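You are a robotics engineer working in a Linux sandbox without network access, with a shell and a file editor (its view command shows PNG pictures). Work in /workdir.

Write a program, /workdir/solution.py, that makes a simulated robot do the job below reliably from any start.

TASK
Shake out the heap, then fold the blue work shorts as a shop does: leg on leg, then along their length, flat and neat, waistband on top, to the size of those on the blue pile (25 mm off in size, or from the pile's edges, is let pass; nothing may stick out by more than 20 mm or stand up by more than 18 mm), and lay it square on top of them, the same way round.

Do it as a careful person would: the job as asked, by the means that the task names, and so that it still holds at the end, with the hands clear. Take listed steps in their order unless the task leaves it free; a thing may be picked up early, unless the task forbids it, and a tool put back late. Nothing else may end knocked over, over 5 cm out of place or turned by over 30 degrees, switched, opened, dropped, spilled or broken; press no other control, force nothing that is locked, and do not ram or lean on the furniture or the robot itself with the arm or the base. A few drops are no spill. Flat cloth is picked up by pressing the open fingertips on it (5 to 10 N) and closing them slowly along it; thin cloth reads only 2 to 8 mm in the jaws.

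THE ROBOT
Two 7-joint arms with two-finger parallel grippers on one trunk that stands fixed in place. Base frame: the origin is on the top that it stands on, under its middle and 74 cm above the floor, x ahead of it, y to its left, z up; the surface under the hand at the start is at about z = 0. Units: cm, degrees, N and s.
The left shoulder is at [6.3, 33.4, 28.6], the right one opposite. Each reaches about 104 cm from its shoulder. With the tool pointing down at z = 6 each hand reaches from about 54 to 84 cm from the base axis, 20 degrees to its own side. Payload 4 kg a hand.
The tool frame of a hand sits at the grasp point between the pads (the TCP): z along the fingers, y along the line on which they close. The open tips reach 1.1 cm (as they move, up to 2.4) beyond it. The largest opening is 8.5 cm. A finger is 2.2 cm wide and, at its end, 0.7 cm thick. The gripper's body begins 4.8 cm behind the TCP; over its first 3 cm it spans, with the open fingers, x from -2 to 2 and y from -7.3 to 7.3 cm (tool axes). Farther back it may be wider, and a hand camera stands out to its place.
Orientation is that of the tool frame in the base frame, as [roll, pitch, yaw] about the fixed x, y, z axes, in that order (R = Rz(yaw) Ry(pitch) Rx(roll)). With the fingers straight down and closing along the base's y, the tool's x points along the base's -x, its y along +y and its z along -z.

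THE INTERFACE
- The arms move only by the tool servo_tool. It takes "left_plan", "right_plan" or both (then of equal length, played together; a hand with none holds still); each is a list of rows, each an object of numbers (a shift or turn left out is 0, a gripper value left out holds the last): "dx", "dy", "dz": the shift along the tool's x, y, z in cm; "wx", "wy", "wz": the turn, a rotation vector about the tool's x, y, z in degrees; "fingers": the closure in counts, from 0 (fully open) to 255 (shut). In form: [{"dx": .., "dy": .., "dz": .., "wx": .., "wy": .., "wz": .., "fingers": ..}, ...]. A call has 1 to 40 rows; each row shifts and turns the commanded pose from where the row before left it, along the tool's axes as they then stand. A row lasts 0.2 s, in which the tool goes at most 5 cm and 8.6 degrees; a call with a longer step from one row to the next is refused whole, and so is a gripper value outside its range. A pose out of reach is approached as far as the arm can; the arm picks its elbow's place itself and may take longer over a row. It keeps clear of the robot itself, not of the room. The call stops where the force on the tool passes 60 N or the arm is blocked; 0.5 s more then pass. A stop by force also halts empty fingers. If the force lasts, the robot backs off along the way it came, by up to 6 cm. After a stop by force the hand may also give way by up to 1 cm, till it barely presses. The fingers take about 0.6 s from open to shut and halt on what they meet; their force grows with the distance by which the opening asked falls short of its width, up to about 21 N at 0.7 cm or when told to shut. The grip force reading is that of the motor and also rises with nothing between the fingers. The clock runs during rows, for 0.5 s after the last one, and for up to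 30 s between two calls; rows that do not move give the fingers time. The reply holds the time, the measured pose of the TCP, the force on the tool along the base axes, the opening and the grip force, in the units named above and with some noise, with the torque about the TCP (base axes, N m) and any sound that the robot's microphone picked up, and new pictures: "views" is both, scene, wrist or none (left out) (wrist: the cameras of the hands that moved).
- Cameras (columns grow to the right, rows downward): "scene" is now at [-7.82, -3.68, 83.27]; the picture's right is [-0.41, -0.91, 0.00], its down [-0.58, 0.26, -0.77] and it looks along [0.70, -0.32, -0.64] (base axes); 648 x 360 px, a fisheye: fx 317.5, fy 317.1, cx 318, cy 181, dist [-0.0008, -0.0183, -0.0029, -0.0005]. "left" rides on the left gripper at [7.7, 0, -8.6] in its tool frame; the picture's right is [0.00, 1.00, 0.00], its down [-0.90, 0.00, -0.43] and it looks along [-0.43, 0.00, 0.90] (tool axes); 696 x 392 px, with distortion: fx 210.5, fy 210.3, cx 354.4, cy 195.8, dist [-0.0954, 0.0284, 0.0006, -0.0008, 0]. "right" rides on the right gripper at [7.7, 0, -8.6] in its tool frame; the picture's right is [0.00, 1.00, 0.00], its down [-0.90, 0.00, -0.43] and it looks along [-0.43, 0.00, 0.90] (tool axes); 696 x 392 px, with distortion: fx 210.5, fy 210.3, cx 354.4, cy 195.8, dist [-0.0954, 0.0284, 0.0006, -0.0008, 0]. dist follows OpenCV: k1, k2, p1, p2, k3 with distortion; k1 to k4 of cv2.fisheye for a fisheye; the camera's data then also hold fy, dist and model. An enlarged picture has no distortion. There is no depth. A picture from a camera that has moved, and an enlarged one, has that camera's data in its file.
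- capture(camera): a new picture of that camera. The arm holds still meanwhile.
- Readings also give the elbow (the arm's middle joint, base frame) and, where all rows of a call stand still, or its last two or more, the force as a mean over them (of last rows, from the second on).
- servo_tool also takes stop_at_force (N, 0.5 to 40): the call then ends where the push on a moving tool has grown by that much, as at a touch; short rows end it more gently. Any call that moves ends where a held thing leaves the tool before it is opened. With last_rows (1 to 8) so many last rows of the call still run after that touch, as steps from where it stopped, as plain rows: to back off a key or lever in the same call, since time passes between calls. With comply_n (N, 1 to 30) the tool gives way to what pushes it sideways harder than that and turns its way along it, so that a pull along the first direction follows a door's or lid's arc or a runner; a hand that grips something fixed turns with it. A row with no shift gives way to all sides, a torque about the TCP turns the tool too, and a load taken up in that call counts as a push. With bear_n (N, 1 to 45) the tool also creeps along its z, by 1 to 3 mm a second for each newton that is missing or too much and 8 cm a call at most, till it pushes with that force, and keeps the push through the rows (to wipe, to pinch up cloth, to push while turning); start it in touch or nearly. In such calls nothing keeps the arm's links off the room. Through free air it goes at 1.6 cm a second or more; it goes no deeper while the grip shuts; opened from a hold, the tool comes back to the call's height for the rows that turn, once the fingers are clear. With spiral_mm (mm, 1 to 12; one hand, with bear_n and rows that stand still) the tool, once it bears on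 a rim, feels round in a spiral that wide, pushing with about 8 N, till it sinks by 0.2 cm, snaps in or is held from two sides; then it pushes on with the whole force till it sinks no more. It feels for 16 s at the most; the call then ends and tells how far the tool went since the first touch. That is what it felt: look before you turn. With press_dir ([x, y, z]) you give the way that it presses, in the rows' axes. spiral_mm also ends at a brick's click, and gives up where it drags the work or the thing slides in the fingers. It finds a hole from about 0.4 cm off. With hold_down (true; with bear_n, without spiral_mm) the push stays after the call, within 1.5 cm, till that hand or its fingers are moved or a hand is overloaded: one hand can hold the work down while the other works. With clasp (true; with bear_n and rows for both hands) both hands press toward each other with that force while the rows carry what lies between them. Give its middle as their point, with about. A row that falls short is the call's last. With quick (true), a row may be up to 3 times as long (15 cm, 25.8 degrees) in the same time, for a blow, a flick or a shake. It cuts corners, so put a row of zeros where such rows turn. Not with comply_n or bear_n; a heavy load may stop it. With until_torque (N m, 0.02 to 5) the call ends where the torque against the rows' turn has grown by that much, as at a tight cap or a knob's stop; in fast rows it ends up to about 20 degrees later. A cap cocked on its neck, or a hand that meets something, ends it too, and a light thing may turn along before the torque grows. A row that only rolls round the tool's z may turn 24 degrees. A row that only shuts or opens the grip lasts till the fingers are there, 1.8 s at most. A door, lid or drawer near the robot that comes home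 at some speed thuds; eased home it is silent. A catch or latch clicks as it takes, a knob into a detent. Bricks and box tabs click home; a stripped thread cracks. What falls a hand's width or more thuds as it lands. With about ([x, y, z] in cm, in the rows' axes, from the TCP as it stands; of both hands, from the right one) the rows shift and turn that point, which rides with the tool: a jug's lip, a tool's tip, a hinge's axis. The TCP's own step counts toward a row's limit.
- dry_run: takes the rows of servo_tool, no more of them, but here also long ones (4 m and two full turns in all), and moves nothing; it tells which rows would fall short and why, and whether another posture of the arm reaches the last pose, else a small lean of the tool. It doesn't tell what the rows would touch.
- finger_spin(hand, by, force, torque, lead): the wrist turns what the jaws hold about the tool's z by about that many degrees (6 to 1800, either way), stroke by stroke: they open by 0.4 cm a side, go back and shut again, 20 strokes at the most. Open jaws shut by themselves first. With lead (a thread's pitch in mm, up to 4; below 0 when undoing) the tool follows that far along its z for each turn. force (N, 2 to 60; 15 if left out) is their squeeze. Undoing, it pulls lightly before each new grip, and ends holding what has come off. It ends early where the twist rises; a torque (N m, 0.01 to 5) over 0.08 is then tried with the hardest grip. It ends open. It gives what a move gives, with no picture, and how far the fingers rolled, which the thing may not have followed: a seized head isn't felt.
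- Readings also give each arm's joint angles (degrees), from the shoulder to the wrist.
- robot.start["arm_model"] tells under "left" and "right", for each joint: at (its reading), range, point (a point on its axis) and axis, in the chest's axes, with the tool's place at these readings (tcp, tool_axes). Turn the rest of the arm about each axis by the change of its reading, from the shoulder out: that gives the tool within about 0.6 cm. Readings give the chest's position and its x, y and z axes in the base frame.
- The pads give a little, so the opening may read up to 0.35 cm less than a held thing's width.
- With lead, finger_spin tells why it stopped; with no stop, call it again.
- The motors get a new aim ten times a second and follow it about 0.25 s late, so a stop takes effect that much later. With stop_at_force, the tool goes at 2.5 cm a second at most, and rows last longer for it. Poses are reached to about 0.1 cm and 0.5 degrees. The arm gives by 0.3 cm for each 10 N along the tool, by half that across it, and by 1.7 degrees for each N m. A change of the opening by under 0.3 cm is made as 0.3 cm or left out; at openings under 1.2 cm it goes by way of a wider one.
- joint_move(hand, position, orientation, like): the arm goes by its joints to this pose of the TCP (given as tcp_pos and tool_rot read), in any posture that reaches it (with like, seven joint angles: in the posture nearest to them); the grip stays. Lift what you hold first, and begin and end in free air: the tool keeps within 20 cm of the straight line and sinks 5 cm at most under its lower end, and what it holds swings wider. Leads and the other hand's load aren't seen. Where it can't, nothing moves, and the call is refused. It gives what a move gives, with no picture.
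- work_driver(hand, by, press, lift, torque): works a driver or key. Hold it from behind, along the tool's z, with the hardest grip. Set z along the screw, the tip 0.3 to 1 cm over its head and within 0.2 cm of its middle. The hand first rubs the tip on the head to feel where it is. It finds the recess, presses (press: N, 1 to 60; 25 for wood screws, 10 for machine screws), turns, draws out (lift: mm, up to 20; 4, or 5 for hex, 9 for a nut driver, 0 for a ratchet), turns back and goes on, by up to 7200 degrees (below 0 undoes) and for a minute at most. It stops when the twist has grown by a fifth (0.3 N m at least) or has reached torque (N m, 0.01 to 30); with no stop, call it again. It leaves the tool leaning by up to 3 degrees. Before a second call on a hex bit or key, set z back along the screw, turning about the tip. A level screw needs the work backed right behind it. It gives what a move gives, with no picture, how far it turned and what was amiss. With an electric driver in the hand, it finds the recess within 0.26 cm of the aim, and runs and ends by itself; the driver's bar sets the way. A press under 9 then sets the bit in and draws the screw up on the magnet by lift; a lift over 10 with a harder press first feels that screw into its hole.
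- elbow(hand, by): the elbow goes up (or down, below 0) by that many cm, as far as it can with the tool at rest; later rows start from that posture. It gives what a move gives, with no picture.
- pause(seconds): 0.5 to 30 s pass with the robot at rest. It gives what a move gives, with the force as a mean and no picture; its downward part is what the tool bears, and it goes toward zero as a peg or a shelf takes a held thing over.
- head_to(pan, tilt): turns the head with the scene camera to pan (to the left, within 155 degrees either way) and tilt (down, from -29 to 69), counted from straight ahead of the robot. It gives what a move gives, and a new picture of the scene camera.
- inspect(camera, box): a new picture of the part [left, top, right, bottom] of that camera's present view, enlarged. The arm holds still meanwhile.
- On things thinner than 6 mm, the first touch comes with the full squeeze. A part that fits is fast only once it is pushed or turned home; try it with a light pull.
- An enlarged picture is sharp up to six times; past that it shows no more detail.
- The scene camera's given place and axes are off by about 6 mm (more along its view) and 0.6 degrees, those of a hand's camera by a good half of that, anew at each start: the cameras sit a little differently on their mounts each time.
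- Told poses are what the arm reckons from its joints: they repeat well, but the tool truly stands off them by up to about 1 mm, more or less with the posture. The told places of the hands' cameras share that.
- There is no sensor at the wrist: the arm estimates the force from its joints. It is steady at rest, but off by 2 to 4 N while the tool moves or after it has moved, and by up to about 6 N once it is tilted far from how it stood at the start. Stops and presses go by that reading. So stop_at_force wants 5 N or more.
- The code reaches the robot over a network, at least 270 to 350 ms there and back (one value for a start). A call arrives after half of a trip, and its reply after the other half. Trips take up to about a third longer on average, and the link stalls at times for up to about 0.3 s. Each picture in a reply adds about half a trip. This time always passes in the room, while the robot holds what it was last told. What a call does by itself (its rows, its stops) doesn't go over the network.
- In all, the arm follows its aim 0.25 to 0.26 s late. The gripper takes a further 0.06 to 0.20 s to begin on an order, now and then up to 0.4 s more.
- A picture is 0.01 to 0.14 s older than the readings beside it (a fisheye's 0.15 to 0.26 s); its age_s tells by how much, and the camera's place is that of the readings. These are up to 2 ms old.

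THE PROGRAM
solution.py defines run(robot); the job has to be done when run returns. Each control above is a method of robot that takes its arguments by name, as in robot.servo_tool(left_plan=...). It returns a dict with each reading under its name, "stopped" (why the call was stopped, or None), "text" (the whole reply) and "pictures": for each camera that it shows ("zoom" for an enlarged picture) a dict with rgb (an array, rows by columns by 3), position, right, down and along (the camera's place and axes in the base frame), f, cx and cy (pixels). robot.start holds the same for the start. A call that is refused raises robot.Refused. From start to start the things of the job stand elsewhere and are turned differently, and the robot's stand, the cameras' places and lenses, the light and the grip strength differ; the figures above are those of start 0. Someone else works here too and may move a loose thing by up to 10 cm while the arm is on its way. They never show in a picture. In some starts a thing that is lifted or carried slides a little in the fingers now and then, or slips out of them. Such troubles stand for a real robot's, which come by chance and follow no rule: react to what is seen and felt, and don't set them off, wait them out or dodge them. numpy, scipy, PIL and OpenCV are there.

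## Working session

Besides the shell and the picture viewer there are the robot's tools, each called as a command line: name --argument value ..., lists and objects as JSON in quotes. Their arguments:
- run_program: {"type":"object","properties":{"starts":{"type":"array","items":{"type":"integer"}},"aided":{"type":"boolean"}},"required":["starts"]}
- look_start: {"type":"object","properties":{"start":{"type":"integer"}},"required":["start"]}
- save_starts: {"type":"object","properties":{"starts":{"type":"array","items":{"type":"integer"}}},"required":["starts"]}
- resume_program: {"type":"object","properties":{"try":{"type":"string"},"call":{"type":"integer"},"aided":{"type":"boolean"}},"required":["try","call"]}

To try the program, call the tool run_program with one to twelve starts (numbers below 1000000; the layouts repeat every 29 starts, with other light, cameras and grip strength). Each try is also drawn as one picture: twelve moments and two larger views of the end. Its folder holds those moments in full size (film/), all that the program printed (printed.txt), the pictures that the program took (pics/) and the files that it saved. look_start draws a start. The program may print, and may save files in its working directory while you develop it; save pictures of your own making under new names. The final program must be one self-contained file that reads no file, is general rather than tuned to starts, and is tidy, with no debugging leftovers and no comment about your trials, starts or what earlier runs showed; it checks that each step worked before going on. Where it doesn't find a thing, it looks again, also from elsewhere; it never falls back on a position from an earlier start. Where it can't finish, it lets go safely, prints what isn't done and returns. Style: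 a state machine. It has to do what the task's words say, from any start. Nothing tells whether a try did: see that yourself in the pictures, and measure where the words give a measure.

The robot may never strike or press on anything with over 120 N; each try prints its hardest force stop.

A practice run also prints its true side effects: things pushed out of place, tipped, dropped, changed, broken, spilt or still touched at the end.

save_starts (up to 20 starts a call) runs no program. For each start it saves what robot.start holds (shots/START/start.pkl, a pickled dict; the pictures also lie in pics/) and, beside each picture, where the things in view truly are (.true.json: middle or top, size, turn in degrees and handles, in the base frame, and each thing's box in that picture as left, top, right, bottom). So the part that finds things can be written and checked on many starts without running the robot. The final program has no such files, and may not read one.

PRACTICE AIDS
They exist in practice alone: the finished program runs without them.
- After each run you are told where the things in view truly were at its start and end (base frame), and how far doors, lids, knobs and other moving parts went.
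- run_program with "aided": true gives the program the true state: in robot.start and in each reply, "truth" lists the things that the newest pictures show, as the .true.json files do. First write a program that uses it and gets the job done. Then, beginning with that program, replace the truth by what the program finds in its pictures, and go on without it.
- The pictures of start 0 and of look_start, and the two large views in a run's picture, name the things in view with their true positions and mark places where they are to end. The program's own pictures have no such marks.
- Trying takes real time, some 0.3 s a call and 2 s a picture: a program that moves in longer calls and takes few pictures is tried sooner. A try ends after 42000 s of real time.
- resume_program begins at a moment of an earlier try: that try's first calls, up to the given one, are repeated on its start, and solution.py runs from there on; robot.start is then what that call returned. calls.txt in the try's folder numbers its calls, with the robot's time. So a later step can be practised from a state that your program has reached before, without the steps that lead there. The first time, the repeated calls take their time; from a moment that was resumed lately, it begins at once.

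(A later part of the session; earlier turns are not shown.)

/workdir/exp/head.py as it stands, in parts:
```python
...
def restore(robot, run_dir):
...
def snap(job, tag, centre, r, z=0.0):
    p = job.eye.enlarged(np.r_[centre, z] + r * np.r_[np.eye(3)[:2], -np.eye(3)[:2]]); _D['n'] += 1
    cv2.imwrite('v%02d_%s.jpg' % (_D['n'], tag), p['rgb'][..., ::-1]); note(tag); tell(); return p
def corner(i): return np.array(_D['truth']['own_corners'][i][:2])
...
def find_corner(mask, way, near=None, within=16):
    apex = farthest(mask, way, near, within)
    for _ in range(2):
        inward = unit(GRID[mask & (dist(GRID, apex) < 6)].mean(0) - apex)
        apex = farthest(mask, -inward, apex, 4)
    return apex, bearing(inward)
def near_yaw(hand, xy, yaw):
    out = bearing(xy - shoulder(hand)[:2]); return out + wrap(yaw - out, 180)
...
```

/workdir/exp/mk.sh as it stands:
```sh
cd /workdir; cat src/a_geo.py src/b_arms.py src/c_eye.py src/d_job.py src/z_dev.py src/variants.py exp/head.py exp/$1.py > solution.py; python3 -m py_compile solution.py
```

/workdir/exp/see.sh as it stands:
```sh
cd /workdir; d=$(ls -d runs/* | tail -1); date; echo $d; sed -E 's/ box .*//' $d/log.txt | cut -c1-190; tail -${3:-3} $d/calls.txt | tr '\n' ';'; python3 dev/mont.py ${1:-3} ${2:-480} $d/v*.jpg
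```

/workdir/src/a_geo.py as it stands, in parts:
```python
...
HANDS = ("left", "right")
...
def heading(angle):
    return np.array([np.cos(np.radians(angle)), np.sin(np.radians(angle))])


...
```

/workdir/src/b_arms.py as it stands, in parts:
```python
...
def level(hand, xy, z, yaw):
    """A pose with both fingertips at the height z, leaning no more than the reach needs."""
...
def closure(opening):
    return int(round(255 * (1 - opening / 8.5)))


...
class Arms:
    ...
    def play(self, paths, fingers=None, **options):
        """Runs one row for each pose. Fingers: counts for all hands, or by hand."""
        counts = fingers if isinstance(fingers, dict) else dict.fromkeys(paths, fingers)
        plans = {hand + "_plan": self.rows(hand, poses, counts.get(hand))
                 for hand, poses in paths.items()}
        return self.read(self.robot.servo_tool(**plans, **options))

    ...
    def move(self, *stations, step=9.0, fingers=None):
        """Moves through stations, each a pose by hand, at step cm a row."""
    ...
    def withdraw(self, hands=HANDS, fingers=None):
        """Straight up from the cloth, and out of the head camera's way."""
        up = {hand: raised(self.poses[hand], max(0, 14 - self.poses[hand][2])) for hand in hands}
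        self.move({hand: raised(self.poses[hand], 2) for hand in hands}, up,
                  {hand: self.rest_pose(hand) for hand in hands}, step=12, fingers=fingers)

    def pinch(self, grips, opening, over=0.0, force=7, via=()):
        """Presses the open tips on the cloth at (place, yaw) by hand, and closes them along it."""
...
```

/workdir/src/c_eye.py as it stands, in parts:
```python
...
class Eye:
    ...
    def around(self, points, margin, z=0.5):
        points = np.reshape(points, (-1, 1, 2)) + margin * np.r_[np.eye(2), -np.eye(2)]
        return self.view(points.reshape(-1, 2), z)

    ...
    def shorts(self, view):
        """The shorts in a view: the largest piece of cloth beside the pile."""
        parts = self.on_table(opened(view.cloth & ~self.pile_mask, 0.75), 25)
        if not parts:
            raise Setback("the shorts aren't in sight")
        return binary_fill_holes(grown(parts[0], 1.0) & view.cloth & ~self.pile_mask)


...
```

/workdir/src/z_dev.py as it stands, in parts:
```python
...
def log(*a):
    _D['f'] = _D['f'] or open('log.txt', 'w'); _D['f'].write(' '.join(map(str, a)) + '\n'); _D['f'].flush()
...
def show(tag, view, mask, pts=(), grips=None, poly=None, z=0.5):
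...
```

```bash
cd /workdir; cat src/c_eye.py src/d_job.py
```

```text
# ---------------------------------------------------------------- seeing

class View:
    """One picture seen from above: where it shows cloth, and what it can't show."""

    def __init__(self, picture, tone, limbs, z):
        self.picture = picture
        blue, seen = plan_blueness(picture, z)
        post = (GRID[..., 0] < 12) & (abs(GRID[..., 1]) < 40)
        self.hidden = ~seen | post | shadow(picture, limbs, z)
        self.blue = opened((blue > tone - 0.075) & (blue < tone + 0.1) & ~self.hidden, 0.5)
        self.cloth = grown(opened(self.blue & (blue > tone - 0.04), 0.5), 1.0) & self.blue


class Eye:
    """The head camera, and what it has found of the table and the pile."""

    def __init__(self, robot, arms):
        self.robot, self.arms = robot, arms
        self.error = np.zeros(6)
        self.pile = None

    def aim(self, pan, tilt):
        self.wide = self.arms.read(self.robot.head_to(pan=pan, tilt=tilt))["pictures"]["scene"]

    def enlarged(self, points):
        pixels, _ = project(self.wide, np.asarray(points, float))
        size = self.wide["rgb"].shape[1::-1]
        box = np.r_[np.clip(pixels.min(0), 0, np.subtract(size, 20)), np.clip(pixels.max(0), 20, size)]
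        reply = self.robot.inspect(camera="scene", box=[int(edge) for edge in box])
        seen_truth(reply)  #DEV
        return reply["pictures"]["zoom"]

    def calibrate(self):
        """Finds how the head camera sits, by looking at the shut jaws in known places."""
        sightings = []
        for x, y, z in ((34, 15, 12), (54, 24, 16)):
            poses = {}
            for hand in HANDS:
                tip = np.array([x, y * SIDE[hand], z], float)
                away = unit((tip - self.wide["position"])[:2])
                poses[hand] = np.r_[tip, bearing(away), -25 * away]
            self.arms.move(poses, poses, poses, fingers=255)
            for hand in HANDS:
                close = self.enlarged(poses[hand][:3] + 7 * np.r_[np.eye(3), -np.eye(3)])
                sightings.append(find_pads(close, self.arms.tcp(hand), self.arms.axes(hand)))
        sightings = [pair for pair in sightings if pair is not None]
        if sightings:
            self.error = camera_error(self.wide, sightings)
        log('calib', len(sightings), self.error.round(2))  #DEV

    def survey(self):
        """Finds the table and the colour of the cloth."""
        picture = corrected(self.wide, self.error)
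        wood, self.tone = tones(picture)
        hidden = View(picture, self.tone, self.arms.limbs(), 0).hidden
        self.table = filled(find_table(picture, wood, hidden))
        self.open_table = depth(self.table & ~hidden)

    def view(self, points=None, z=0.5):
        """A new view of the given places, or of the whole table."""
        if points is None:
            picture = self.robot.capture(camera="scene")["pictures"]["scene"]
        else:
            picture = self.enlarged(lifted(points, 0))
        return View(corrected(picture, self.error), self.tone, self.arms.limbs(), z)

    def around(self, points, margin, z=0.5):
        points = np.reshape(points, (-1, 1, 2)) + margin * np.r_[np.eye(2), -np.eye(2)]
        return self.view(points.reshape(-1, 2), z)

    def on_table(self, mask, least):
        return [part for part in blobs(mask, least) if area(part & self.table) > 0.3 * area(part)]

    def set_pile(self, centre, angle):
        self.pile = centre, angle
        shape = placed(FOLDED, centre, angle)
        self.pile_mask = grown(filled(shape) | filled(cast(self.wide, lifted(shape, PILE_TOP), 0)), 1.8)
        self.off_pile = -depth(self.pile_mask)
        self.room = np.minimum(self.open_table, self.off_pile)

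    def shorts(self, view):
        """The shorts in a view: the largest piece of cloth beside the pile."""
        parts = self.on_table(opened(view.cloth & ~self.pile_mask, 0.75), 25)
        if not parts:
            raise Setback("the shorts aren't in sight")
        return binary_fill_holes(grown(parts[0], 1.0) & view.cloth & ~self.pile_mask)


def farthest(mask, way, near=None, within=16):
    """The point of a mask that lies farthest in a direction."""
    points = GRID[mask]
    if near is not None:
        points = points[dist(points, near) < within]
    if len(points) < 20:
        raise Setback("a corner isn't where it should be")
    reach = points @ unit(way)
    return points[reach > reach.max() - 0.3].mean(0)


def seam_grip(mask, corner, other, hand):
    """The place and yaw for a pleat across the seam that runs from a corner toward the other.

    Seen from the waist, which the right hand takes, the cloth lies right of the seam.
    """
    along = unit(other - corner)
    inward = SIDE[hand] * left_of(along)
    points = GRID[mask] - corner
    run, offset = points @ along, points @ inward
    steps = np.arange(2.5, 9.1, 0.5)
    rim = [offset[(abs(run - s) < 0.3) & (abs(offset) < 1 + 0.7 * s)] for s in steps]
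    rim = np.array([(s, part.min()) for s, part in zip(steps, rim) if len(part)])
    if len(rim) < 6:
        raise Setback("the seam isn't to be seen")
    slope, start = np.polyfit(*rim.T, 1)
    inward_here = unit(inward - np.clip(slope, -0.5, 0.5) * along)
    place = corner + GRIP_ALONG * along + (start + slope * GRIP_ALONG) * inward + GRIP_IN * inward_here
    return place, bearing(inward_here)


# ---------------------------------------------------------------- the job

# The shorts, leg on leg: first axis from the waist to the hems, second axis from
# the middle fold to the side seams.
HALVED = np.array([(0, 0), (0, 18), (4, 18), (26, 26.5), (45.5, 30), (45.5, 3), (26, 0)])
WAIST, HEM = HALVED[1], HALVED[4]
CROSS_FOLD = 27.3                       # from the waist
GRIP_ALONG, GRIP_IN, GRIP_OPENING = 3.6, 1.6, 5.0


def short_of(value, least):
    return np.maximum(least - value, 0)


def awkward(hand, points, near=34, far=66):
    span = dist(points, shoulder(hand)[:2])
    return short_of(span, near) + short_of(far, span)


def best_spot(cost, angles):
    """The origin and angle with the least cost(at); at(u, v) gives that point of each choice."""
    origins = np.stack(np.meshgrid(np.arange(14, 72.0), np.arange(-50, 46.0)), -1).reshape(-1, 2)
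    choices = []
    for angle in angles:
        costs = cost(lambda u, v: origins + placed((u, v), (0, 0), angle), angle)
        choices.append((costs.min(), angle, costs.argmin()))
    least, angle, index = min(choices)
    log('spot', origins[index], angle, round(least, 1))  #DEV
    return origins[index], float(angle)


class Job:
    """The states of the job. Each does one step, checks it and names the next."""

    def __init__(self, robot):
        self.robot = robot
        self.arms = Arms(robot)
        self.eye = Eye(robot, self.arms)
        self.random = np.random.default_rng(0)

    # ---- where to work

    def tight(self, points, margin):
        return short_of(value_at(self.eye.room, points), margin)

    def tail_spot(self, holder, picker):
        """Where the tail of the hanging shorts is to land, and which way they are drawn from there."""
        eye = np.asarray(self.eye.wide["position"])[:2]

        def cost(at, angle):
            tip = at(0, 0)
            behind = sum(short_of(value_at(self.eye.off_pile, eye + k * (tip - eye)), 4) for k in (1.25, 1.5))
            total = (3 * self.tight(tip, 9) + self.tight(at(10, 0), 7) + 0.5 * behind + 2 * short_of(tip[:, 0], 32)
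                     + awkward(picker, tip, 38, 62) + awkward(holder, tip, 46, 62)
                     + awkward(holder, at(34, 0), 34, 66) + 0.05 * abs(angle - 75 * SIDE[holder]))
            if holder == picker:
                total += 2 * short_of(value_at(self.eye.open_table, at(34, 0)), 14)
            return total
        return best_spot(cost, SIDE[holder] * np.arange(35, 106, 10))

    def triangle_spot(self):
        def cost(at, angle):
            return (3 * self.tight(at(0, 0), 7) + 3 * self.tight(at(41, -18), 6) + self.tight(at(8, 0), 8)
                    + self.tight(at(20, -10), 4) + 2 * short_of(at(0, 0)[:, 0], 28)
                    + awkward("left", at(0, 0)) + awkward("right", at(41, -18))
                    + awkward("left", at(41, 47), 34, 78) + 0.5 * awkward("right", at(-4, -18), 26)
                    + 0.5 * awkward("left", at(-4, 47), 26) + 0.03 * abs(angle)
                    + 0.7 * short_of(at(0, 0)[:, 1], -12))
        return best_spot(cost, np.arange(-50, 41, 5))

    def spread_spot(self):
        def cost(at, angle):
            return (3 * self.tight(at(0, 0), 7) + 3 * self.tight(at(21.5, -34), 7) + self.tight(at(8, -2), 7)
                    + self.tight(at(11, -17), 4) + 2 * short_of(at(0, 0)[:, 0], 29)
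                    + awkward("left", at(0, 0)) + awkward("right", at(21.5, -34))
                    + 0.5 * awkward("left", at(45, 12), 34, 80) + 0.5 * awkward("right", at(45, -25), 34, 80)
                    + 0.5 * awkward("right", at(-3, -25), 24) + 0.5 * awkward("left", at(-3, 12), 24)
                    + short_of(at(-3, -25)[:, 0], 22) + 0.03 * abs(angle)
                    + 0.7 * short_of(at(0, 0)[:, 1], -12))
        return best_spot(cost, np.arange(-50, 41, 5))

    def halved_spot(self):
        def cost(at, angle):
            return (4 * short_of(value_at(self.eye.open_table, at(0, 0)), 2) + 4 * self.tight(at(*WAIST), 3)
                    + 3 * self.tight(at(*HEM), 4) + 3 * self.tight(at(CROSS_FOLD, 0), 5)
                    + 2 * self.tight(at(0, 0), 1) + self.tight(at(12, 0), 2)
                    + 3 * self.tight(at(CROSS_FOLD, 26), 5) + self.tight(at(15, 21), 3) + self.tight(at(30, 14), 8)
                    + awkward("right", at(CROSS_FOLD, 2), 24, 68) + awkward("left", at(CROSS_FOLD, 25), 24, 68)
                    + 0.5 * self.tight(at(45, 3), 1) + 0.5 * self.tight(at(45, 16), 1)
                    + 3 * short_of(at(*HEM)[:, 0], 19) + 3 * short_of(at(CROSS_FOLD, 26)[:, 0], 21)
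                    + 0.6 * awkward("right", at(3.5, 17), 32) + 2 * awkward("right", at(3.5, 17), 22)
                    + 0.6 * awkward("left", at(42, 28), 32) + 2 * awkward("left", at(42, 28), 22)
                    + 0.3 * short_of(90, angle) + 0.05 * abs(angle - 80))
        return best_spot(cost, np.arange(50, 106, 5))

    # ---- moves with both hands

    def pair(self, middle, z, span, angle, yaws=None, make=aloft):
        """Poses for two hands abreast, facing along an angle."""
        return {hand: make(hand, placed((0, SIDE[hand] * span / 2), middle, angle), z,
                           angle + (yaws or {}).get(hand, 0)) for hand in HANDS}

    def lift(self, z, hands=HANDS):
        return {hand: eased(hand, raised(self.arms.poses[hand], max(0, z - self.arms.poses[hand][2])))
                for hand in hands}

    def check_hold(self, hands=HANDS):
        for hand in hands:
            if not self.arms.holds(hand):
                raise Setback("the %s hand has lost the cloth" % hand)

    def hang_taut(self, middle, z, angle, least, most):
        """Lifts the cloth between the hands, draws it taut and shakes it out."""
        arms = self.arms
        span = min(arms.span(), least)
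        arms.move(self.lift(20), self.pair(middle, z, span, angle), step=8)
        self.check_hold()
        span = arms.stretch(most + 4) - 0.6
        self.check_hold()
        if not least < span < most:
            raise Setback("the hands hold the wrong places, %.0f cm apart" % span)
        arms.move(self.pair(middle, z, span, angle))
        arms.shake(HANDS)
        return span

    # ---- states

    def look_round(self):
        arms, eye = self.arms, self.eye
        arms.home()
        eye.aim(0, 52)
        eye.survey()
        eye.calibrate()
        arms.withdraw(fingers=0)
        eye.survey()
        view = eye.view(z=PILE_TOP)
        fit = find_pile(view.picture, sum(eye.on_table(view.cloth, 150)) > 0, view.hidden)
        log('pile', fit)  #DEV
        eye.set_pile(*fit[1:])
        return self.take_heap

    def take_heap(self):
        arms, eye = self.arms, self.eye
        view = eye.view(z=2)
        mask = eye.shorts(view)
        inner = depth(mask)
        spots = GRID[(inner > min(3, 0.7 * inner.max())) & (eye.open_table > 3)]
        spot = spots[self.random.integers(len(spots))]
        hand = "right" if awkward("right", spot) < awkward("left", spot) + 3 else "left"
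        show('heap', view, mask, [spot])  #DEV
        arms.pinch({hand: (spot, bearing(spot - shoulder(hand)[:2]))}, 8.5, over=0.5, force=5)
        self.check_hold([hand])
        self.holder = hand
        return self.take_hem

    def take_tail(self, picker):
        """Hangs the shorts from one hand, shakes them, trails them and pinches their lowest point."""
        arms, eye, holder = self.arms, self.eye, self.holder
        tip, angle = self.tail_spot(holder, picker)
        yaw, top = bearing(tip - shoulder(holder)[:2]), 79
        other = OTHER[holder]
        arms.move(self.lift(30, [holder]), {holder: aloft(holder, tip, top, yaw), other: arms.rest_pose(other)},
                  step=8)
        arms.shake([holder])
        self.check_hold([holder])
        camera = np.asarray(eye.wide["position"], float)
        ahead = bearing(tip - camera[:2])
        view = eye.view(z=0)
        seen = local(GRID[opened(view.cloth & ~eye.pile_mask, 0.75)], camera[:2], ahead)
        seen = seen[(abs(seen[:, 1]) < 0.25 * seen[:, 0]) & (seen[:, 0] > 25), 0]
        gap = camera[2] * (1 - dist(tip, camera[:2]) / seen.min()) if len(seen) else 30
        length = top - np.clip(gap, 5, 42)
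        note('hang L %.1f' % length)  #DEV
        end = placed((34, 0), tip, angle)
        arms.move({holder: aloft(holder, tip, length + 1, yaw)}, {holder: aloft(holder, end, length - 27, yaw)},
                  step=6)
        if picker == holder:
            arms.move({holder: aloft(holder, end, 12, yaw)})
            arms.withdraw([holder], fingers=0)
        view = eye.around([tip, placed((15, 0), tip, angle)], 24)
        mask = eye.shorts(view)
        point = farthest(mask, -heading(angle))
        inward = unit(GRID[mask & (dist(GRID, point) < 5)].mean(0) - point)
        spot = point + 2.5 * inward
        show('tail', view, mask, [spot])  #DEV
        if value_at(eye.open_table, spot) < 1:
            raise Setback("the tail hangs off the table")
        out = bearing(spot - shoulder(picker)[:2])
        arms.pinch({picker: (spot, out + wrap(bearing(inward) - out, 180))}, 7.0)
        self.check_hold([picker])

    def take_hem(self):
        self.take_tail("left")
        if self.holder != "left":
            self.arms.move(self.lift(22, ["left"]))
            self.arms.play({"right": [self.arms.poses["right"]] * 2}, 0)
        self.holder = "left"
        return self.take_waist

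    def take_waist(self):
        self.take_tail("right")
        return self.take_seam

    def take_seam(self):
        """Stretches the shorts from hem to far waist corner, lays them down and pinches a side seam."""
        arms, eye = self.arms, self.eye
        tip, angle = self.triangle_spot()
        span = self.hang_taut(placed((8, 12), tip, angle), 54, angle, 52, 76)

        def above(u, z):
            return self.pair(placed((u, span / 2 - 18), tip, angle), z, span - 1, angle)

        last = above(40, 6)
        last["right"] = level("right", last["right"][:2], 1.2, angle)
        arms.move(above(-4, 44), above(34, 7), last, step=6)
        self.check_hold()
        waist = arms.xy("right")
        arms.play({hand: [arms.poses[hand]] * 2 for hand in HANDS}, closure(4))
        arms.withdraw()
        view = eye.around([tip, waist], 20)
        mask = eye.shorts(view)
        hem = farthest(mask, -heading(angle))
        waist = farthest(mask, heading(angle - 56), waist)
        self.pinch_seam(view, mask, waist, hem)
        self.swaps = 0
        return self.spread

    def seam_grips(self, mask, waist, hem):
        if not 32 < dist(waist, hem) < 53:
            raise Setback("the corners lie %.0f cm apart" % dist(waist, hem))
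        return {"left": seam_grip(mask, hem, waist, "left"), "right": seam_grip(mask, waist, hem, "right")}

    def pinch_seam(self, view, mask, waist, hem):
        grips = self.seam_grips(mask, waist, hem)
        show('seam', view, mask, [waist, hem], grips)  #DEV
        self.arms.pinch(grips, GRIP_OPENING)
        self.check_hold()

    def spread(self):
        """Shakes the shorts out by one side seam and spreads them, the other seam toward the robot."""
        arms, eye = self.arms, self.eye
        tip, angle = self.spread_spot()
        span = self.hang_taut(placed((10, -6.5), tip, angle), 63, angle, 30, 47)

        def above(u, z):
            return self.pair(placed((u, -6.5), tip, angle), z, span, angle)

        arms.move(above(-3, 59), above(46, 12), step=6)
        self.check_hold()
        view = eye.around([tip, placed((21.5, -34), tip, angle), placed((40, 0), tip, angle)], 20)
        mask = eye.shorts(view)
        hem = farthest(mask, heading(angle + 165))
        waist = farthest(mask, heading(angle - 120), placed((21.5, -34), hem, angle))
        self.free_seam = self.seam_grips(mask, waist, hem)
        show('spread', view, mask, [waist, hem], self.free_seam)  #DEV
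        if self.swaps < VAR['swaps']:
            self.swaps += 1
            arms.move(above(36, 9), step=6)
            arms.play({hand: [arms.poses[hand]] * 2 for hand in HANDS}, closure(GRIP_OPENING))
            arms.pinch(self.free_seam, GRIP_OPENING)
            self.check_hold()
            return self.spread
        return self.fold_legs

    def lay_seam_down(self):
        """Lets go of a seam that is held just over the table, leaving its corners flat."""
        arms = self.arms
        slides = {hand: SIDE[hand] * heading(arms.yaw(hand) + 90) * (GRIP_OPENING - 1) / 2 for hand in HANDS}
        if VAR['press']:
            arms.unpinch(slides, GRIP_OPENING + 0.5)
        else:
            arms.play({hand: [shifted(arms.poses[hand], s * slides[hand]) for s in (0.3, 0.6, 1, 1)] for hand in HANDS},
                      np.linspace(closure(1.0), closure(GRIP_OPENING + 0.5), 4)[1:])

    def fold_legs(self):
        """Lays the held seam on the other one and pinches both."""
        arms = self.arms
        ends = {}
        for hand, (xy, yaw) in self.free_seam.items():
            ends[hand] = level(hand, xy - SIDE[hand] * heading(yaw + 90) * (GRIP_OPENING - 1) / 2, 1.2, yaw)
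        heights = {"left": 22, "right": 14}
        stations = [{hand: raised((1 - t) * arms.poses[hand] + t * ends[hand], 0) for hand in HANDS} for t in (0.3, 0.55, 0.88)]
        for station, share in zip(stations, (0.9, 1.0, 0.3)):
            for hand in HANDS:
                station[hand][2] = share * heights[hand]
        arms.move(*stations, ends, step=4.8)
        self.check_hold()
        self.lay_seam_down()
        if VAR['look']:  #DEV
            arms.withdraw(); view = self.eye.around([g[0] for g in self.free_seam.values()] + [(55, -10)], 20)  #DEV
            show('stack', view, self.eye.shorts(view), [], self.free_seam); arms.pinch(self.free_seam, GRIP_OPENING, 0.4)  #DEV
        else:  #DEV
            arms.gather(HANDS, GRIP_OPENING + 0.5)
        self.check_hold()
        return self.lay_halved

    def lay_halved(self):
        """Hangs the shorts by both side seams, so that leg lies on leg, and lays them flat."""
        arms, eye = self.arms, self.eye
        origin, angle = self.halved_spot()
        waist, hem = placed([WAIST, HEM], origin, angle)
        facing = bearing(hem - waist) - 90
        middle = (waist + hem) / 2 + GRIP_IN * heading(facing)
        span = self.hang_taut(placed((30, 0), middle, facing), 38, facing, 30, 47)

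        def above(u, z, make=aloft):
            return self.pair(placed((u, 0), middle, facing), z, span, facing, make=make)

        arms.move(above(34, 29), above(7, 3.5, level), above(0, 0.9, level), step=4.8)
        self.check_hold()
        self.lay_seam_down()
        arms.withdraw()
        view = eye.around(placed(HALVED, origin, angle), 8)
        mask = eye.shorts(view)
        fit = fit_outline(HALVED, mask, view.hidden | eye.pile_mask, [np.r_[origin, angle]])
        log('halved', fit)  #DEV
        show('halved', view, mask, [], None, placed(HALVED, *fit[1:]))  #DEV
        self.halved = mask, fit[1], fit[2]
        return self.fold_across

    def fold_across(self):
        """Pinches both ends of the cross fold, lifts it and lays the shorts on the pile."""
        arms, eye = self.arms, self.eye
        mask, origin, angle = self.halved
        points = local(GRID[mask], origin, angle)
        line = points[abs(points[:, 0] - CROSS_FOLD) < 1.5, 1]
        opening = VAR['open']
        inset = GRIP_IN if VAR['case'] == 1 else opening / 2 + 1.0
        across = {"left": np.percentile(line, 99.5) - inset, "right": np.percentile(line, 0.5) + inset}
        turn = -90 if VAR['case'] == 1 else 0
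        arms.pinch({hand: (placed((CROSS_FOLD, v), origin, angle), angle + turn) for hand, v in across.items()},
                   opening, over=0.4, force=VAR['force'])
        self.check_hold()
        centre, pile_angle = eye.pile
        facing = pile_angle - 90
        narrow = 0 if VAR['case'] == 1 else opening - 2
        span = across["left"] - across["right"] - narrow
        end = placed((-15.5 + (across["left"] + across["right"]) / 2, -13.9 + 2.0), centre, pile_angle)
        yaws = dict.fromkeys(HANDS, turn)

        def above(u, z):
            return self.pair(placed((u, 0), end, facing), PILE_TOP + z, span, facing, yaws)

        here = (arms.xy("left") + arms.xy("right")) / 2
        arms.move(self.pair(here, 33, span, angle, yaws), step=4.8)
        side_look(self, 'hang')  #DEV
        self.check_hold()
        arms.move(above(-31, 32), above(-31, 32), above(-31, 28), above(-6, 4.5), above(0, 2.0), step=4.8)
        self.check_hold()
        note('placed')  #DEV
        arms.play({hand: [arms.poses[hand]] * 3 for hand in HANDS}, closure(4.0))
        if VAR['wipe']:
            arms.move({hand: shifted(arms.poses[hand], 6 * heading(facing)) for hand in HANDS}, step=1.5)
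        arms.withdraw()
        final_look(self)  #DEV
        return None


def run(robot):
    job = Job(robot)
    begin(job)  #DEV
    state, setbacks = job.look_round, 0
    while state is not None:
        try:
            log('==', state.__name__)  #DEV
            state = state()
        except Setback as setback:
            log('SETBACK', setback); note('setback')  #DEV
            setbacks += 1
            if setbacks > 1 or job.arms.reply['time'] > 130: return
            job.arms.play({hand: [job.arms.poses[hand]] * 2 for hand in HANDS}, 0)
            job.arms.withdraw()
            state = job.take_heap
```

```bash
cd /workdir; cat src/z_dev.py src/variants.py dev/build.sh dev/mock.py dev/mont.py; sh exp/see.sh 2 600
```

```text
# ---- development hooks
import os, time, traceback
_D = {'n': 0, 't0': time.time(), 'truth': None, 'f': None}
def log(*a):
    _D['f'] = _D['f'] or open('log.txt', 'w'); _D['f'].write(' '.join(map(str, a)) + '\n'); _D['f'].flush()
def seen_truth(reply):
    for t in reply.get('truth') or []:
        if t['name'] == 'blue work shorts': _D['truth'] = t
def note(tag):
    L = _D['job'].arms.reply; P = _D['job'].arms.poses
    log(tag, 't', L['time'], 'cpu', round(time.time() - _D['t0']), *[f"| {h[0]} {P[h].round(1).tolist()} F{np.round(L[h+'_ft_force']).astype(int).tolist()} w{L[h+'_width']}" for h in HANDS])
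def tell():
    t = _D['truth']
    if t: log('   T', t['own_corners'], 'neck', t['neck'], 'top', t['top_z'], 'open', t['lies_open'], 'box', [c[:2] for c in t['corners']])
def show(tag, view, mask, pts=(), grips=None, poly=None, z=0.5):
    _D['n'] += 1; p = view.picture; S = 2
    G = cv2.resize(GRID.astype('f4'), None, fx=S, fy=S, interpolation=cv2.INTER_LINEAR)
    im, ok = sample(p, p['rgb'], lifted(G, z)); im = np.clip(im * (125 / np.median(im[ok])), 0, 255).astype('u1')
    c = lambda q: tuple(int(v) for v in cell(q) * S + 0.5)
    if mask is not None:
        cv2.drawContours(im, [k * S for k in cv2.findContours(mask.astype('u1'), 0, 1)[0]], -1, (0, 200, 0), 1)
    for q in pts: cv2.circle(im, c(q), 4, (255, 0, 255), 1)
    for q, yaw in (grips or {}).values():
        for s in (1, -1):
            m = q + s * 2.5 * heading(yaw + 90); cv2.line(im, c(m - 1.1 * heading(yaw)), c(m + 1.1 * heading(yaw)), (255, 255, 255), 2)
    if poly is not None: cv2.polylines(im, [np.array([c(q) for q in poly])], True, (255, 80, 80), 1)
    if _D['truth']:
        for i, q in enumerate(_D['truth']['own_corners']): cv2.circle(im, c(q[:2]), 2, (255, 0, 0) if i < 2 else (255, 255, 0), -1)
    m = mask if mask is not None and mask.any() else filled(poly)
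    mid = (GRID[m].min(0) + GRID[m].max(0)) / 2; x, y = c(mid); H = 280 if tag != 'final' else 200
    im = cv2.copyMakeBorder(im, H, H, H, H, 0)[y:y + 2 * H, x:x + 2 * H]
    cv2.imwrite('v%02d_%s.jpg' % (_D['n'], tag), im[..., ::-1]); note('show ' + tag); tell()
def side_look(job, tag):
    a = job.arms; mid = (a.poses['left'][:3] + a.poses['right'][:3]) / 2 - [0, 0, 12]
    p = job.eye.enlarged(mid + 24 * np.r_[np.eye(3), -np.eye(3)]); _D['n'] += 1
    cv2.imwrite('v%02d_%s.jpg' % (_D['n'], tag), p['rgb'][..., ::-1]); note(tag); tell()
def final_look(job):
    c, a = job.eye.pile; v = job.eye.around([c], 27, z=4.5)
    show('final', v, None, poly=placed([(-15.85, -13.9), (15.85, -13.9), (15.85, 13.9), (-15.85, 13.9)], c, a), z=4.5)
    t = _D['truth']
    if t:
        log('FINAL own', local(np.array(t['own_corners'] + [t['neck']])[:, :2], c, a).round(1).tolist(), 'z', [q[2] for q in t['own_corners']], 'top', t['top_z'])
        log('FINAL box', local(np.array(t['corners'])[:, :2], c, a).round(1).tolist())
    h = 'right'; spot = placed((-30, 0), c, a); yaw = a
    job.arms.move({h: eased(h, np.r_[spot, 10, yaw, 50 * heading(yaw)])}, fingers=0)
    p = job.robot.capture(camera=h)['pictures'][h]; _D['n'] += 1
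    cv2.imwrite('v%02d_side.jpg' % _D['n'], p['rgb'][..., ::-1]); job.arms.withdraw([h])
VAR = {}
def begin(job):
    _D['job'] = job; st = int(os.getcwd().split('start')[-1]); job.random = np.random.default_rng(st)
    VAR.update(VARIANTS.get(st, VARIANTS['*'])); log('VAR', VAR)
_run = run
def run(robot):
    try: _run(robot)
    except Exception: log(traceback.format_exc()); raise
def V(swaps, press, look, case, op, force, wipe): return dict(swaps=swaps, press=press, look=look, case=case, open=op, force=force, wipe=wipe)
VARIANTS = {'*': V(0,1,1,1,5,7,0),
 1: V(0,1,1,1,5,7,0), 2: V(1,1,1,1,5,7,1), 3: V(0,0,1,2,5,7,0), 4: V(1,0,1,1,7,10,0), 6: V(0,1,0,2,7,10,0), 7: V(1,1,0,1,7,7,1),
 13: V(1,1,1,2,5,10,1), 14: V(0,1,0,1,5,10,1), 15: V(1,1,0,1,4,10,0), 24: V(1,1,1,1,6,7,0), 12: V(1,1,0,2,5,7,0), 20: V(0,1,1,1,5,7,1)}
cd /workdir; cat src/a_geo.py src/b_arms.py src/c_eye.py src/d_job.py src/z_dev.py src/variants.py > solution.py; python3 -m py_compile solution.py
"""Kinematic stand-in: checks row limits, reach and code paths with drawn pictures."""
import sys,os,pickle,glob,inspect as I; sys.path.insert(0,'/workdir/dev'); import cam
st=int(sys.argv[1]); d=f'/tmp/mock_start{st}'; os.makedirs(d,exist_ok=True); os.chdir(d)
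for f in glob.glob('*.jpg'): os.remove(f)
exec(open('/workdir/solution.py').read())
TB=pickle.load(open('/workdir/dev/tables.pkl','rb'))[st%29]; PL=pickle.load(open('/workdir/dev/piles.pkl','rb'))[st%29]
wide=cam.load(sorted(glob.glob(f'/workdir/runs/0[01]*_start{st%29}/pics/005_scene.png'))[-1])
S={'poly':None}; _bs=best_spot
def best_spot(cost,angles):
    o,a=_bs(cost,angles); who=I.stack()[1].function
    shape={'tail_spot':[(0,0),(8,5),(40,8),(40,-8),(8,-5)],'triangle_spot':[(0,0),(41,-18),(41,47),(20,25)],
           'spread_spot':[(0,0),(21.5,-34),(45,-28),(45,14),(25,10)],'halved_spot':HALVED}.get(who)
    if shape is not None: S['poly']=placed(shape,o,a)
    return o,a
class Refused(Exception): pass
class Robot:
    Refused=Refused
    def __init__(s):
        s.p={h:np.array([40.,30*SIDE[h],30]) for h in HANDS}; s.R={h:DOWN.copy() for h in HANDS}; s.w=dict.fromkeys(HANDS,8.5); s.t=0; s.start=s.rep(); s.taut=iter([65]+[38]*20)
    def rep(s,**k):
        r={'time':round(s.t,1),'stopped':None,'pictures':{},**k}
        for h in HANDS:
            r[h+'_tcp_pos']=s.p[h].tolist(); r[h+'_tool_rot']=Rotation.from_matrix(s.R[h]).as_euler('xyz',degrees=True).tolist(); r[h+'_width']=s.w[h]; r[h+'_ft_force']=[0,0,0]; r[h+'_joint angles']=[]
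            w=s.p[h]-31*s.R[h][:,2]-shoulder(h); D=np.linalg.norm(w); e=np.arctan2(w[2],np.hypot(*w[:2]))+np.arccos(np.clip((42.1**2+D*D-31.4**2)/(2*42.1*D),-1,1))
            r[h+'_elbow']=shoulder(h)+42.1*np.r_[np.cos(e)*unit(w[:2]),np.sin(e)]
        return r
    def servo_tool(s,left_plan=None,right_plan=None,quick=False,stop_at_force=None,**k):
        P={h:p for h,p in (('left',left_plan),('right',right_plan)) if p}; n={len(p) for p in P.values()}; assert len(n)==1 and 1<=min(n)<=40,n
        lim=next(s.taut) if stop_at_force else 999; worst=0; gap=99
        for i in range(min(n)):
            for h,p in P.items():
                r=p[i]; dd=np.array([r.get(x,0) for x in ('dx','dy','dz')]); w=np.array([r.get(x,0) for x in ('wx','wy','wz')]); m=3 if quick else 1
                assert np.linalg.norm(dd)<=5*m and np.linalg.norm(w)<=8.6*m,(i,h,dd,w)
                s.p[h]=s.p[h]+s.R[h]@dd; s.R[h]=s.R[h]@Rotation.from_rotvec(w,degrees=True).as_matrix()
                if 'fingers' in r: assert 0<=r['fingers']<=255; s.w[h]=max(0.8,8.5*(1-r['fingers']/255))
                a=s.R[h][:,2]; worst=max(worst,float(strain(h,s.p[h]+TIP*a,np.degrees(np.arccos(np.clip(-a[2],-1,1)))*unit(a[:2]))))
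            s.t+=0.2
            A=Arms.__new__(Arms); A.reply=s.rep(); pts={h:[(x,r) for a,b,r in A.limbs([h]) for x in np.linspace(a,b,6)] for h in HANDS}
            gap=min(gap,min(dist(x,y)-r-q for x,r in pts['left'] for y,q in pts['right']))
            if dist(s.p['left'],s.p['right'])>lim: break
        if worst>1 or gap<4: log('  MOCK strain %.1f gap %.1f'%(worst,gap),[f.function for f in I.stack()[2:5]],s.p['left'].round(),s.p['right'].round())
        s.t+=0.9; return s.rep()
    def joint_move(s,hand,position,orientation,like=None):
        s.p[hand]=np.array(position); s.R[hand]=Rotation.from_euler('xyz',orientation,degrees=True).as_matrix(); s.t+=6; return s.rep()
    def draw(s,p):
        im=np.full(p['rgb'].shape,(120,100,80),'u1')
        def poly(P,z,c):
            uv,ok=project(p,lifted(outline(np.asarray(P,float),1),z)); cv2.fillPoly(im,[np.round(np.clip(uv,-2000,2000)*8).astype('i4')],c,shift=3)
        poly(TB,0,(200,150,90)); poly(placed(FOLDED,PL[:2],PL[2]),3.2,(80,85,100))
        poly(S['poly'] if S['poly'] is not None else placed([(-38,-9),(-25,-9),(-22,10),(-40,8)],PL[:2],PL[2]),0.5,(80,85,100)); return dict(p,rgb=im)
    def head_to(s,pan,tilt): return s.rep(pictures={'scene':s.draw(wide)})
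    def capture(s,camera):
        if camera=='scene': return s.rep(pictures={camera:s.draw(wide)})
        R=s.R[camera]; p=dict(rgb=np.zeros((392,696,3),'u1'),position=s.p[camera]+R@[7.7,0,-8.6],right=R@[0,1,0],down=R@[-.9,0,-.43],along=R@[-.43,0,.9],f=210,cx=348,cy=196)
        return s.rep(pictures={camera:s.draw(p)})
    def inspect(s,camera,box):
        assert box[2]>box[0] and box[3]>box[1]
        r=cam.ray(wide,[[(box[0]+box[2])/2,(box[1]+box[3])/2],[box[0],box[1]]]); a=r[0]; rt=unit(np.cross(wide['down'],a))
        p=dict(rgb=np.zeros((648,648,3),'u1'),position=np.array(wide['position']),along=a,right=rt,down=np.cross(a,rt),f=324*317/(max(box[2]-box[0],box[3]-box[1])/2),cx=324,cy=324)
        return {'pictures':{'zoom':s.draw(p)}}
run(Robot()); print(st,open('log.txt').read() if len(sys.argv)>2 else ''.join(l for l in open('log.txt') if l.startswith(('spot','  MOCK','SETB','Trace'))))
import sys,cv2,numpy as np,re
def mont(ims,cols,h=None):
    H=h or max(i.shape[0] for i in ims)
    ims=[cv2.resize(i,(int(i.shape[1]*H/i.shape[0]),H),interpolation=cv2.INTER_AREA if i.shape[0]>H else cv2.INTER_CUBIC) for i in ims]
    rows=[np.hstack(ims[i:i+cols]) for i in range(0,len(ims),cols)]
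    W=max(r.shape[1] for r in rows)
    return np.vstack([np.pad(r,((0,2),(0,W-r.shape[1]),(0,0))) for r in rows])
if __name__=='__main__':
    cols=int(sys.argv[1]); h=int(sys.argv[2]); ims=[]
    for f in sys.argv[3:]:
        i=cv2.imread(f); i=cv2.resize(i,(int(i.shape[1]*h/i.shape[0]),h),interpolation=cv2.INTER_AREA if i.shape[0]>h else cv2.INTER_CUBIC)
        m=re.search(r'start(\d+)',f)
        cv2.putText(i,(m.group(1)+' ' if m else '')+f.split('/')[-1][:-4],(3,14),0,0.5,(0,255,255),1); ims.append(i)
    cv2.imwrite('/workdir/dev/m.png',mont(ims,cols,h))
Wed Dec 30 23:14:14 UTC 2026
runs/016_start2
laid t 103.7 cpu 158 | l [67.5, 18.9, 9.1, -72.2, -0.1, 0.2] F[-1, -1, -1] w0.43 | r [18.9, 3.1, 8.9, -72.2, 0.0, 0.2] F[0, -1, -1] w0.43
   T [[67.4, 19.4, 9.4], [18.8, 3.6, 8.8], [38.4, -29.9, 0.6], [73.1, -15.6, 1.1]] neck [56.9, -23.2, 0.2] top 12.4 open 0.62
down t 105.7 cpu 182 | l [67.5, 18.9, 9.1, -72.1, -0.1, 0.2] F[-1, -1, -1] w0.43 | r [18.4, 5.2, 1.0, -72.1, 0.0, -0.1] F[-1, -1, 1] w0.43
   T [[67.4, 19.4, 9.5], [18.4, 5.6, 0.9], [38.4, -29.9, 0.6], [73.1, -15.6, 1.1]] neck [56.9, -23.2, 0.2] top 11.5 open 0.63
rel t 112.8 cpu 244 | l [67.5, 18.9, 9.1, -72.1, -0.1, 0.2] F[-1, -1, -1] w0.43 | r [33.8, -49.9, 33.2, -0.1, -0.1, 0.1] F[-2, 0, -1] w5.05
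   T [[67.4, 19.4, 9.4], [18.9, 6.8, 0.2], [38.4, -29.9, 0.6], [73.1, -15.6, 1.1]] neck [56.9, -23.2, 0.2] top 11.5 open 0.65
all t 112.8 cpu 248 | l [67.5, 18.9, 9.1, -72.1, -0.1, 0.2] F[-1, -1, -1] w0.43 | r [33.8, -49.9, 33.2, -0.1, -0.1, 0.1] F[-2, 0, -1] w5.05
   T [[67.4, 19.4, 9.4], [18.9, 6.8, 0.2], [38.4, -29.9, 0.6], [73.1, -15.6, 1.1]] neck [56.9, -23.2, 0.2] top 11.5 open 0.65
41 112.8 s servo_tool;42 113.1 s inspect;43 113.6 s inspect;
```

View /workdir/dev/m.png

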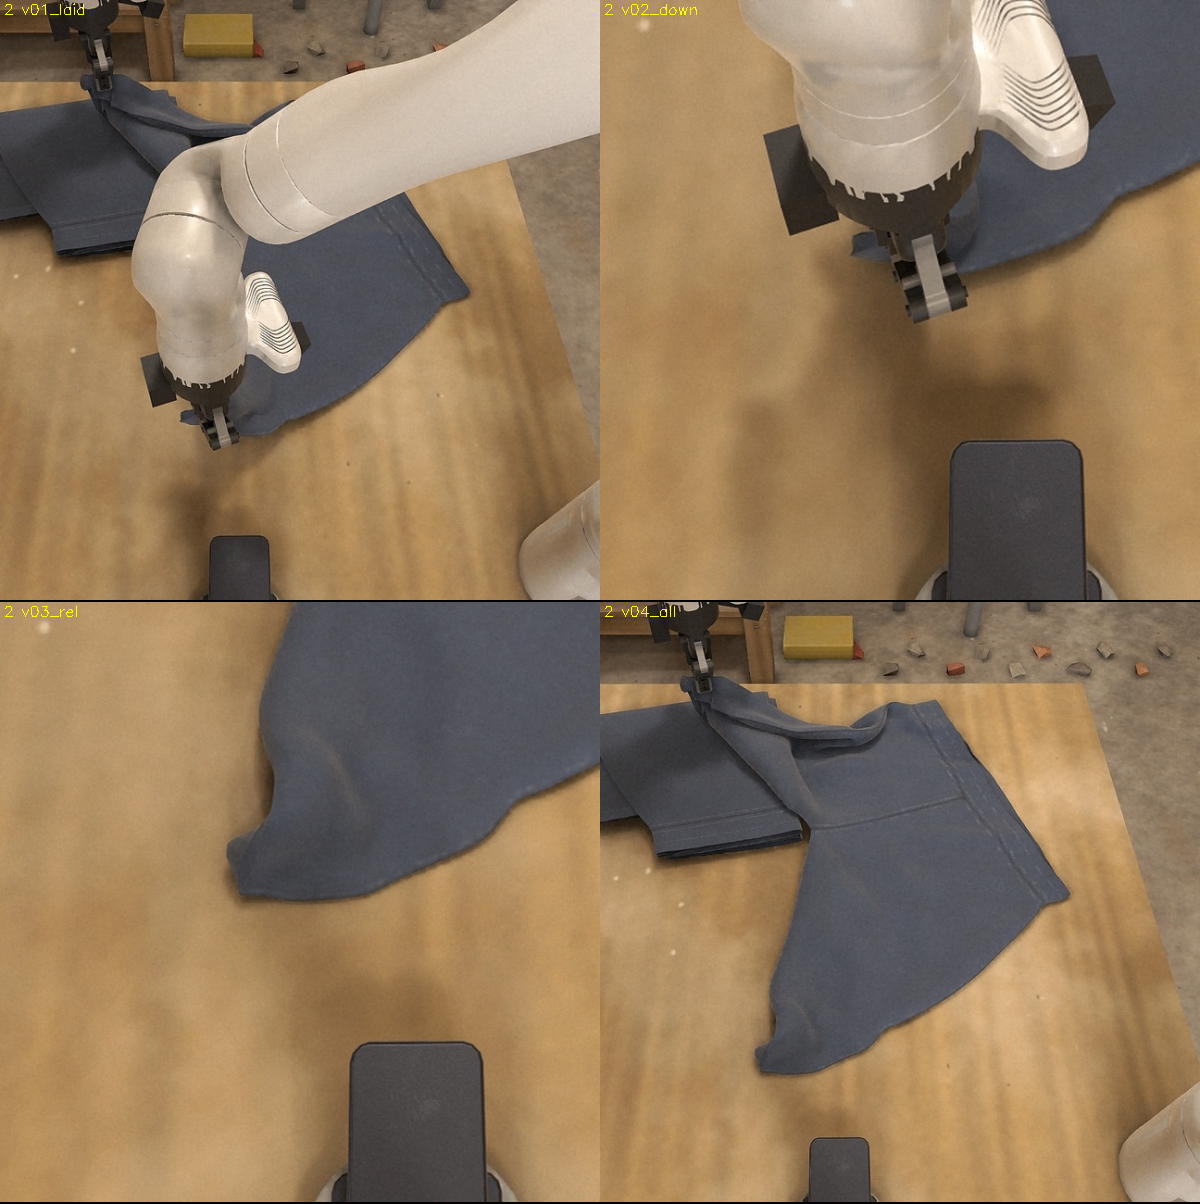

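```bash
cd /workdir; cat > exp/x4.py <<'EOF'
def exp(robot):
    job = restore(robot, '/workdir/runs/013_start2'); arms = job.arms; eye = job.eye
    view = eye.around([(19, 7), (38, -30), (73, -15)], 14); mask = eye.shorts(view)
    fw = find_corner(mask, heading(-23), corner(3), 8); nw = find_corner(mask, heading(-113), corner(2), 8); nh = find_corner(mask, heading(160), corner(1), 8)
    log(fw, nw, nh); show('corners', view, mask, [fw[0], nw[0], nh[0]])
    spot = lambda c, d=2.4: c[0] + d * heading(c[1])
    arms.pinch({'right': (spot(fw), near_yaw('right', spot(fw), fw[1]))}, 6)
    ends = {'right': level('right', spot(nw, 2.6), 1.4, near_yaw('right', spot(nw), nw[1])), 'left': level('left', spot(nh, 2.6), 1.4, near_yaw('left', spot(nh), nh[1]))}
    log(ends)
    heights = {'left': 26, 'right': 17}
    stations = [{h: (1 - t) * arms.poses[h] + t * ends[h] for h in HANDS} for t in (0.12, 0.5, 0.88)]
    for st, share in zip(stations, (0.62, 1.0, 0.55)):
        for h in HANDS: st[h][2] = share * heights[h]
    arms.move(*stations[:2], step=4.8); snap(job, 'mid', (48, -8), 38)
    arms.move(stations[2], ends, step=4.8); snap(job, 'down', (40, -10), 32)
    arms.play({h: [arms.poses[h]] * 3 for h in HANDS}, closure(6))
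    arms.withdraw()
    snap(job, 'rel', (40, -10), 32); snap(job, 'hem', nh[0], 12); snap(job, 'waist', nw[0], 12)
EOF
sh exp/mk.sh x4
```

```text
(no output)
```

resume_program --try "016_start2" --call 43 --aided true

```text
start 2: the program crashed; ended at 121 s after 2 calls; force stops 0; side effects: work shorts is still touched; picture: runs/017_start2/film.png
truly, at the start (base frame, cm): blue work shorts middle [60.0, -19.2, 3.2], its own corners (two of the hem, then the upper outer ends) [[54.3, -16.6, 0.1], [58.9, -26.7, 0.1], [57.1, -28.9, 2.6], [50.1, -17.3, 0.5]], the middle of its top edge [61.2, -27.7, 4.5], 19% lying open; folded blue work shorts middle [57.2, 22.9, 2.4], turned 102.0 degrees; folded blue work shorts middle [58.9, 22.6, 0.8], turned 100.0 degrees
truly, at the end (base frame, cm): blue work shorts middle [48.8, -3.1, 1.7], its own corners (two of the hem, then the upper outer ends) [[67.4, 19.4, 9.4], [18.9, 6.8, 0.2], [38.4, -29.9, 0.6], [73.1, -15.6, 1.1]], the middle of its top edge [56.9, -23.2, 0.2], 65% lying open; folded blue work shorts middle [57.2, 22.9, 2.4], turned 102.0 degrees; folded blue work shorts middle [58.9, 22.6, 0.8], turned 100.0 degrees
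Traceback (most recent call last):
  File "solution.py", line 1093, in run
    try: _run(robot)
         ~~~~^^^^^^^
  File "solution.py", line 1122, in _run
    def _run(robot): exp(robot)
                     ~~~^^^^^^^
  File "solution.py", line 1140, in exp
    arms.pinch({'right': (spot(fw), near_yaw('right', spot(fw), fw[1]))}, 6)
    ~~~~~~~~~~^^^^^^^^^^^^^^^^^^^^^^^^^^^^^^^^^^^^^^^^^^^^^^^^^^^^^^^^^^^^^^
  File "solution.py", line 512, in pinch
    self.move(*via, start, {hand: raised(pose, 11) for hand, pose in low.items()},
    ~~~~~~~~~^^^^^^^^^^^^^^^^^^^^^^^^^^^^^^^^^^^^^^^^^^^^^^^^^^^^^^^^^^^^^^^^^^^^^
  File "solution.py", line 486, in move
    if dist(paths[hand][-1][:3], self.poses[hand][:3]) > 5: log(reply['text'][:400]); raise Setback('the %s arm fell short' % hand)  #DEV
                                                                                      ^^^^^^^^^^^^^^^^^^^^^^^^^^^^^^^^^^^^^^^^^^^^^
<run_path>.Setback: the right arm fell short
```

```bash
cd /workdir; sh exp/see.sh 3 500
```

```text
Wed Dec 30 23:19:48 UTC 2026
runs/017_start2
(array([ 73.04166667, -15.41666667]), 150.08523974313016) (array([ 38.45833333, -29.16666667]), 69.12943343815411) (array([17.1875,  8.4375]), -56.22766314153515)
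show corners t 113.6 cpu 208 | l [67.5, 18.9, 9.1, -72.1, -0.1, 0.2] F[-1, -1, -1] w0.43 | r [33.8, -49.9, 33.2, -0.2, -0.1, 0.1] F[-2, 0, 0] w5.05
   T [[67.4, 19.4, 9.4], [18.9, 6.8, 0.2], [38.4, -29.9, 0.6], [73.1, -15.6, 1.1]] neck [56.9, -23.2, 0.2] top 11.5 open 0.65
time: 120.7
left_tcp_pos: [67.49, 18.91, 11.47]
left_tool_rot: [180.0, 0.2, -72.1]
left_ft_force: [-0.3, -0.8, -0.4]
left_wrist_torque: [0.08, 0.15, 0.0]
left_width: 0.43
left_grip_force: 44.1
left_joint angles: [1.7, 56.5, -28.0, 56.9, 24.5, 71.8, 45.9]
left_elbow: [40.93, 32.6, 52.1]
right_tcp_pos: [70.25, -15.19, 14.34]
right_tool_rot: [-179.9, -0.3, -29.6]
right_ft_force: [-0.2, -0.7, -1.0]
ri
Traceback (most recent call last):
  File "solution.py", line 1093, in run
    try: _run(robot)
         ~~~~^^^^^^^
  File "solution.py", line 1122, in _run
    def _run(robot): exp(robot)
                     ~~~^^^^^^^
  File "solution.py", line 1140, in exp
    arms.pinch({'right': (spot(fw), near_yaw('right', spot(fw), fw[1]))}, 6)
    ~~~~~~~~~~^^^^^^^^^^^^^^^^^^^^^^^^^^^^^^^^^^^^^^^^^^^^^^^^^^^^^^^^^^^^^^
  File "solution.py", line 512, in pinch
    self.move(*via, start, {hand: raised(pose, 11) for hand, pose in low.items()},
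    ~~~~~~~~~^^^^^^^^^^^^^^^^^^^^^^^^^^^^^^^^^^^^^^^^^^^^^^^^^^^^^^^^^^^^^^^^^^^^^
  File "solution.py", line 486, in move
    if dist(paths[hand][-1][:3], self.poses[hand][:3]) > 5: log(reply['text'][:400]); raise Setback('the %s arm fell short' % hand)  #DEV
                                                                                      ^^^^^^^^^^^^^^^^^^^^^^^^^^^^^^^^^^^^^^^^^^^^^
<run_path>.Setback: the right arm fell short

43 113.6 s inspect;44 114.1 s inspect;45 120.7 s servo_tool;
```

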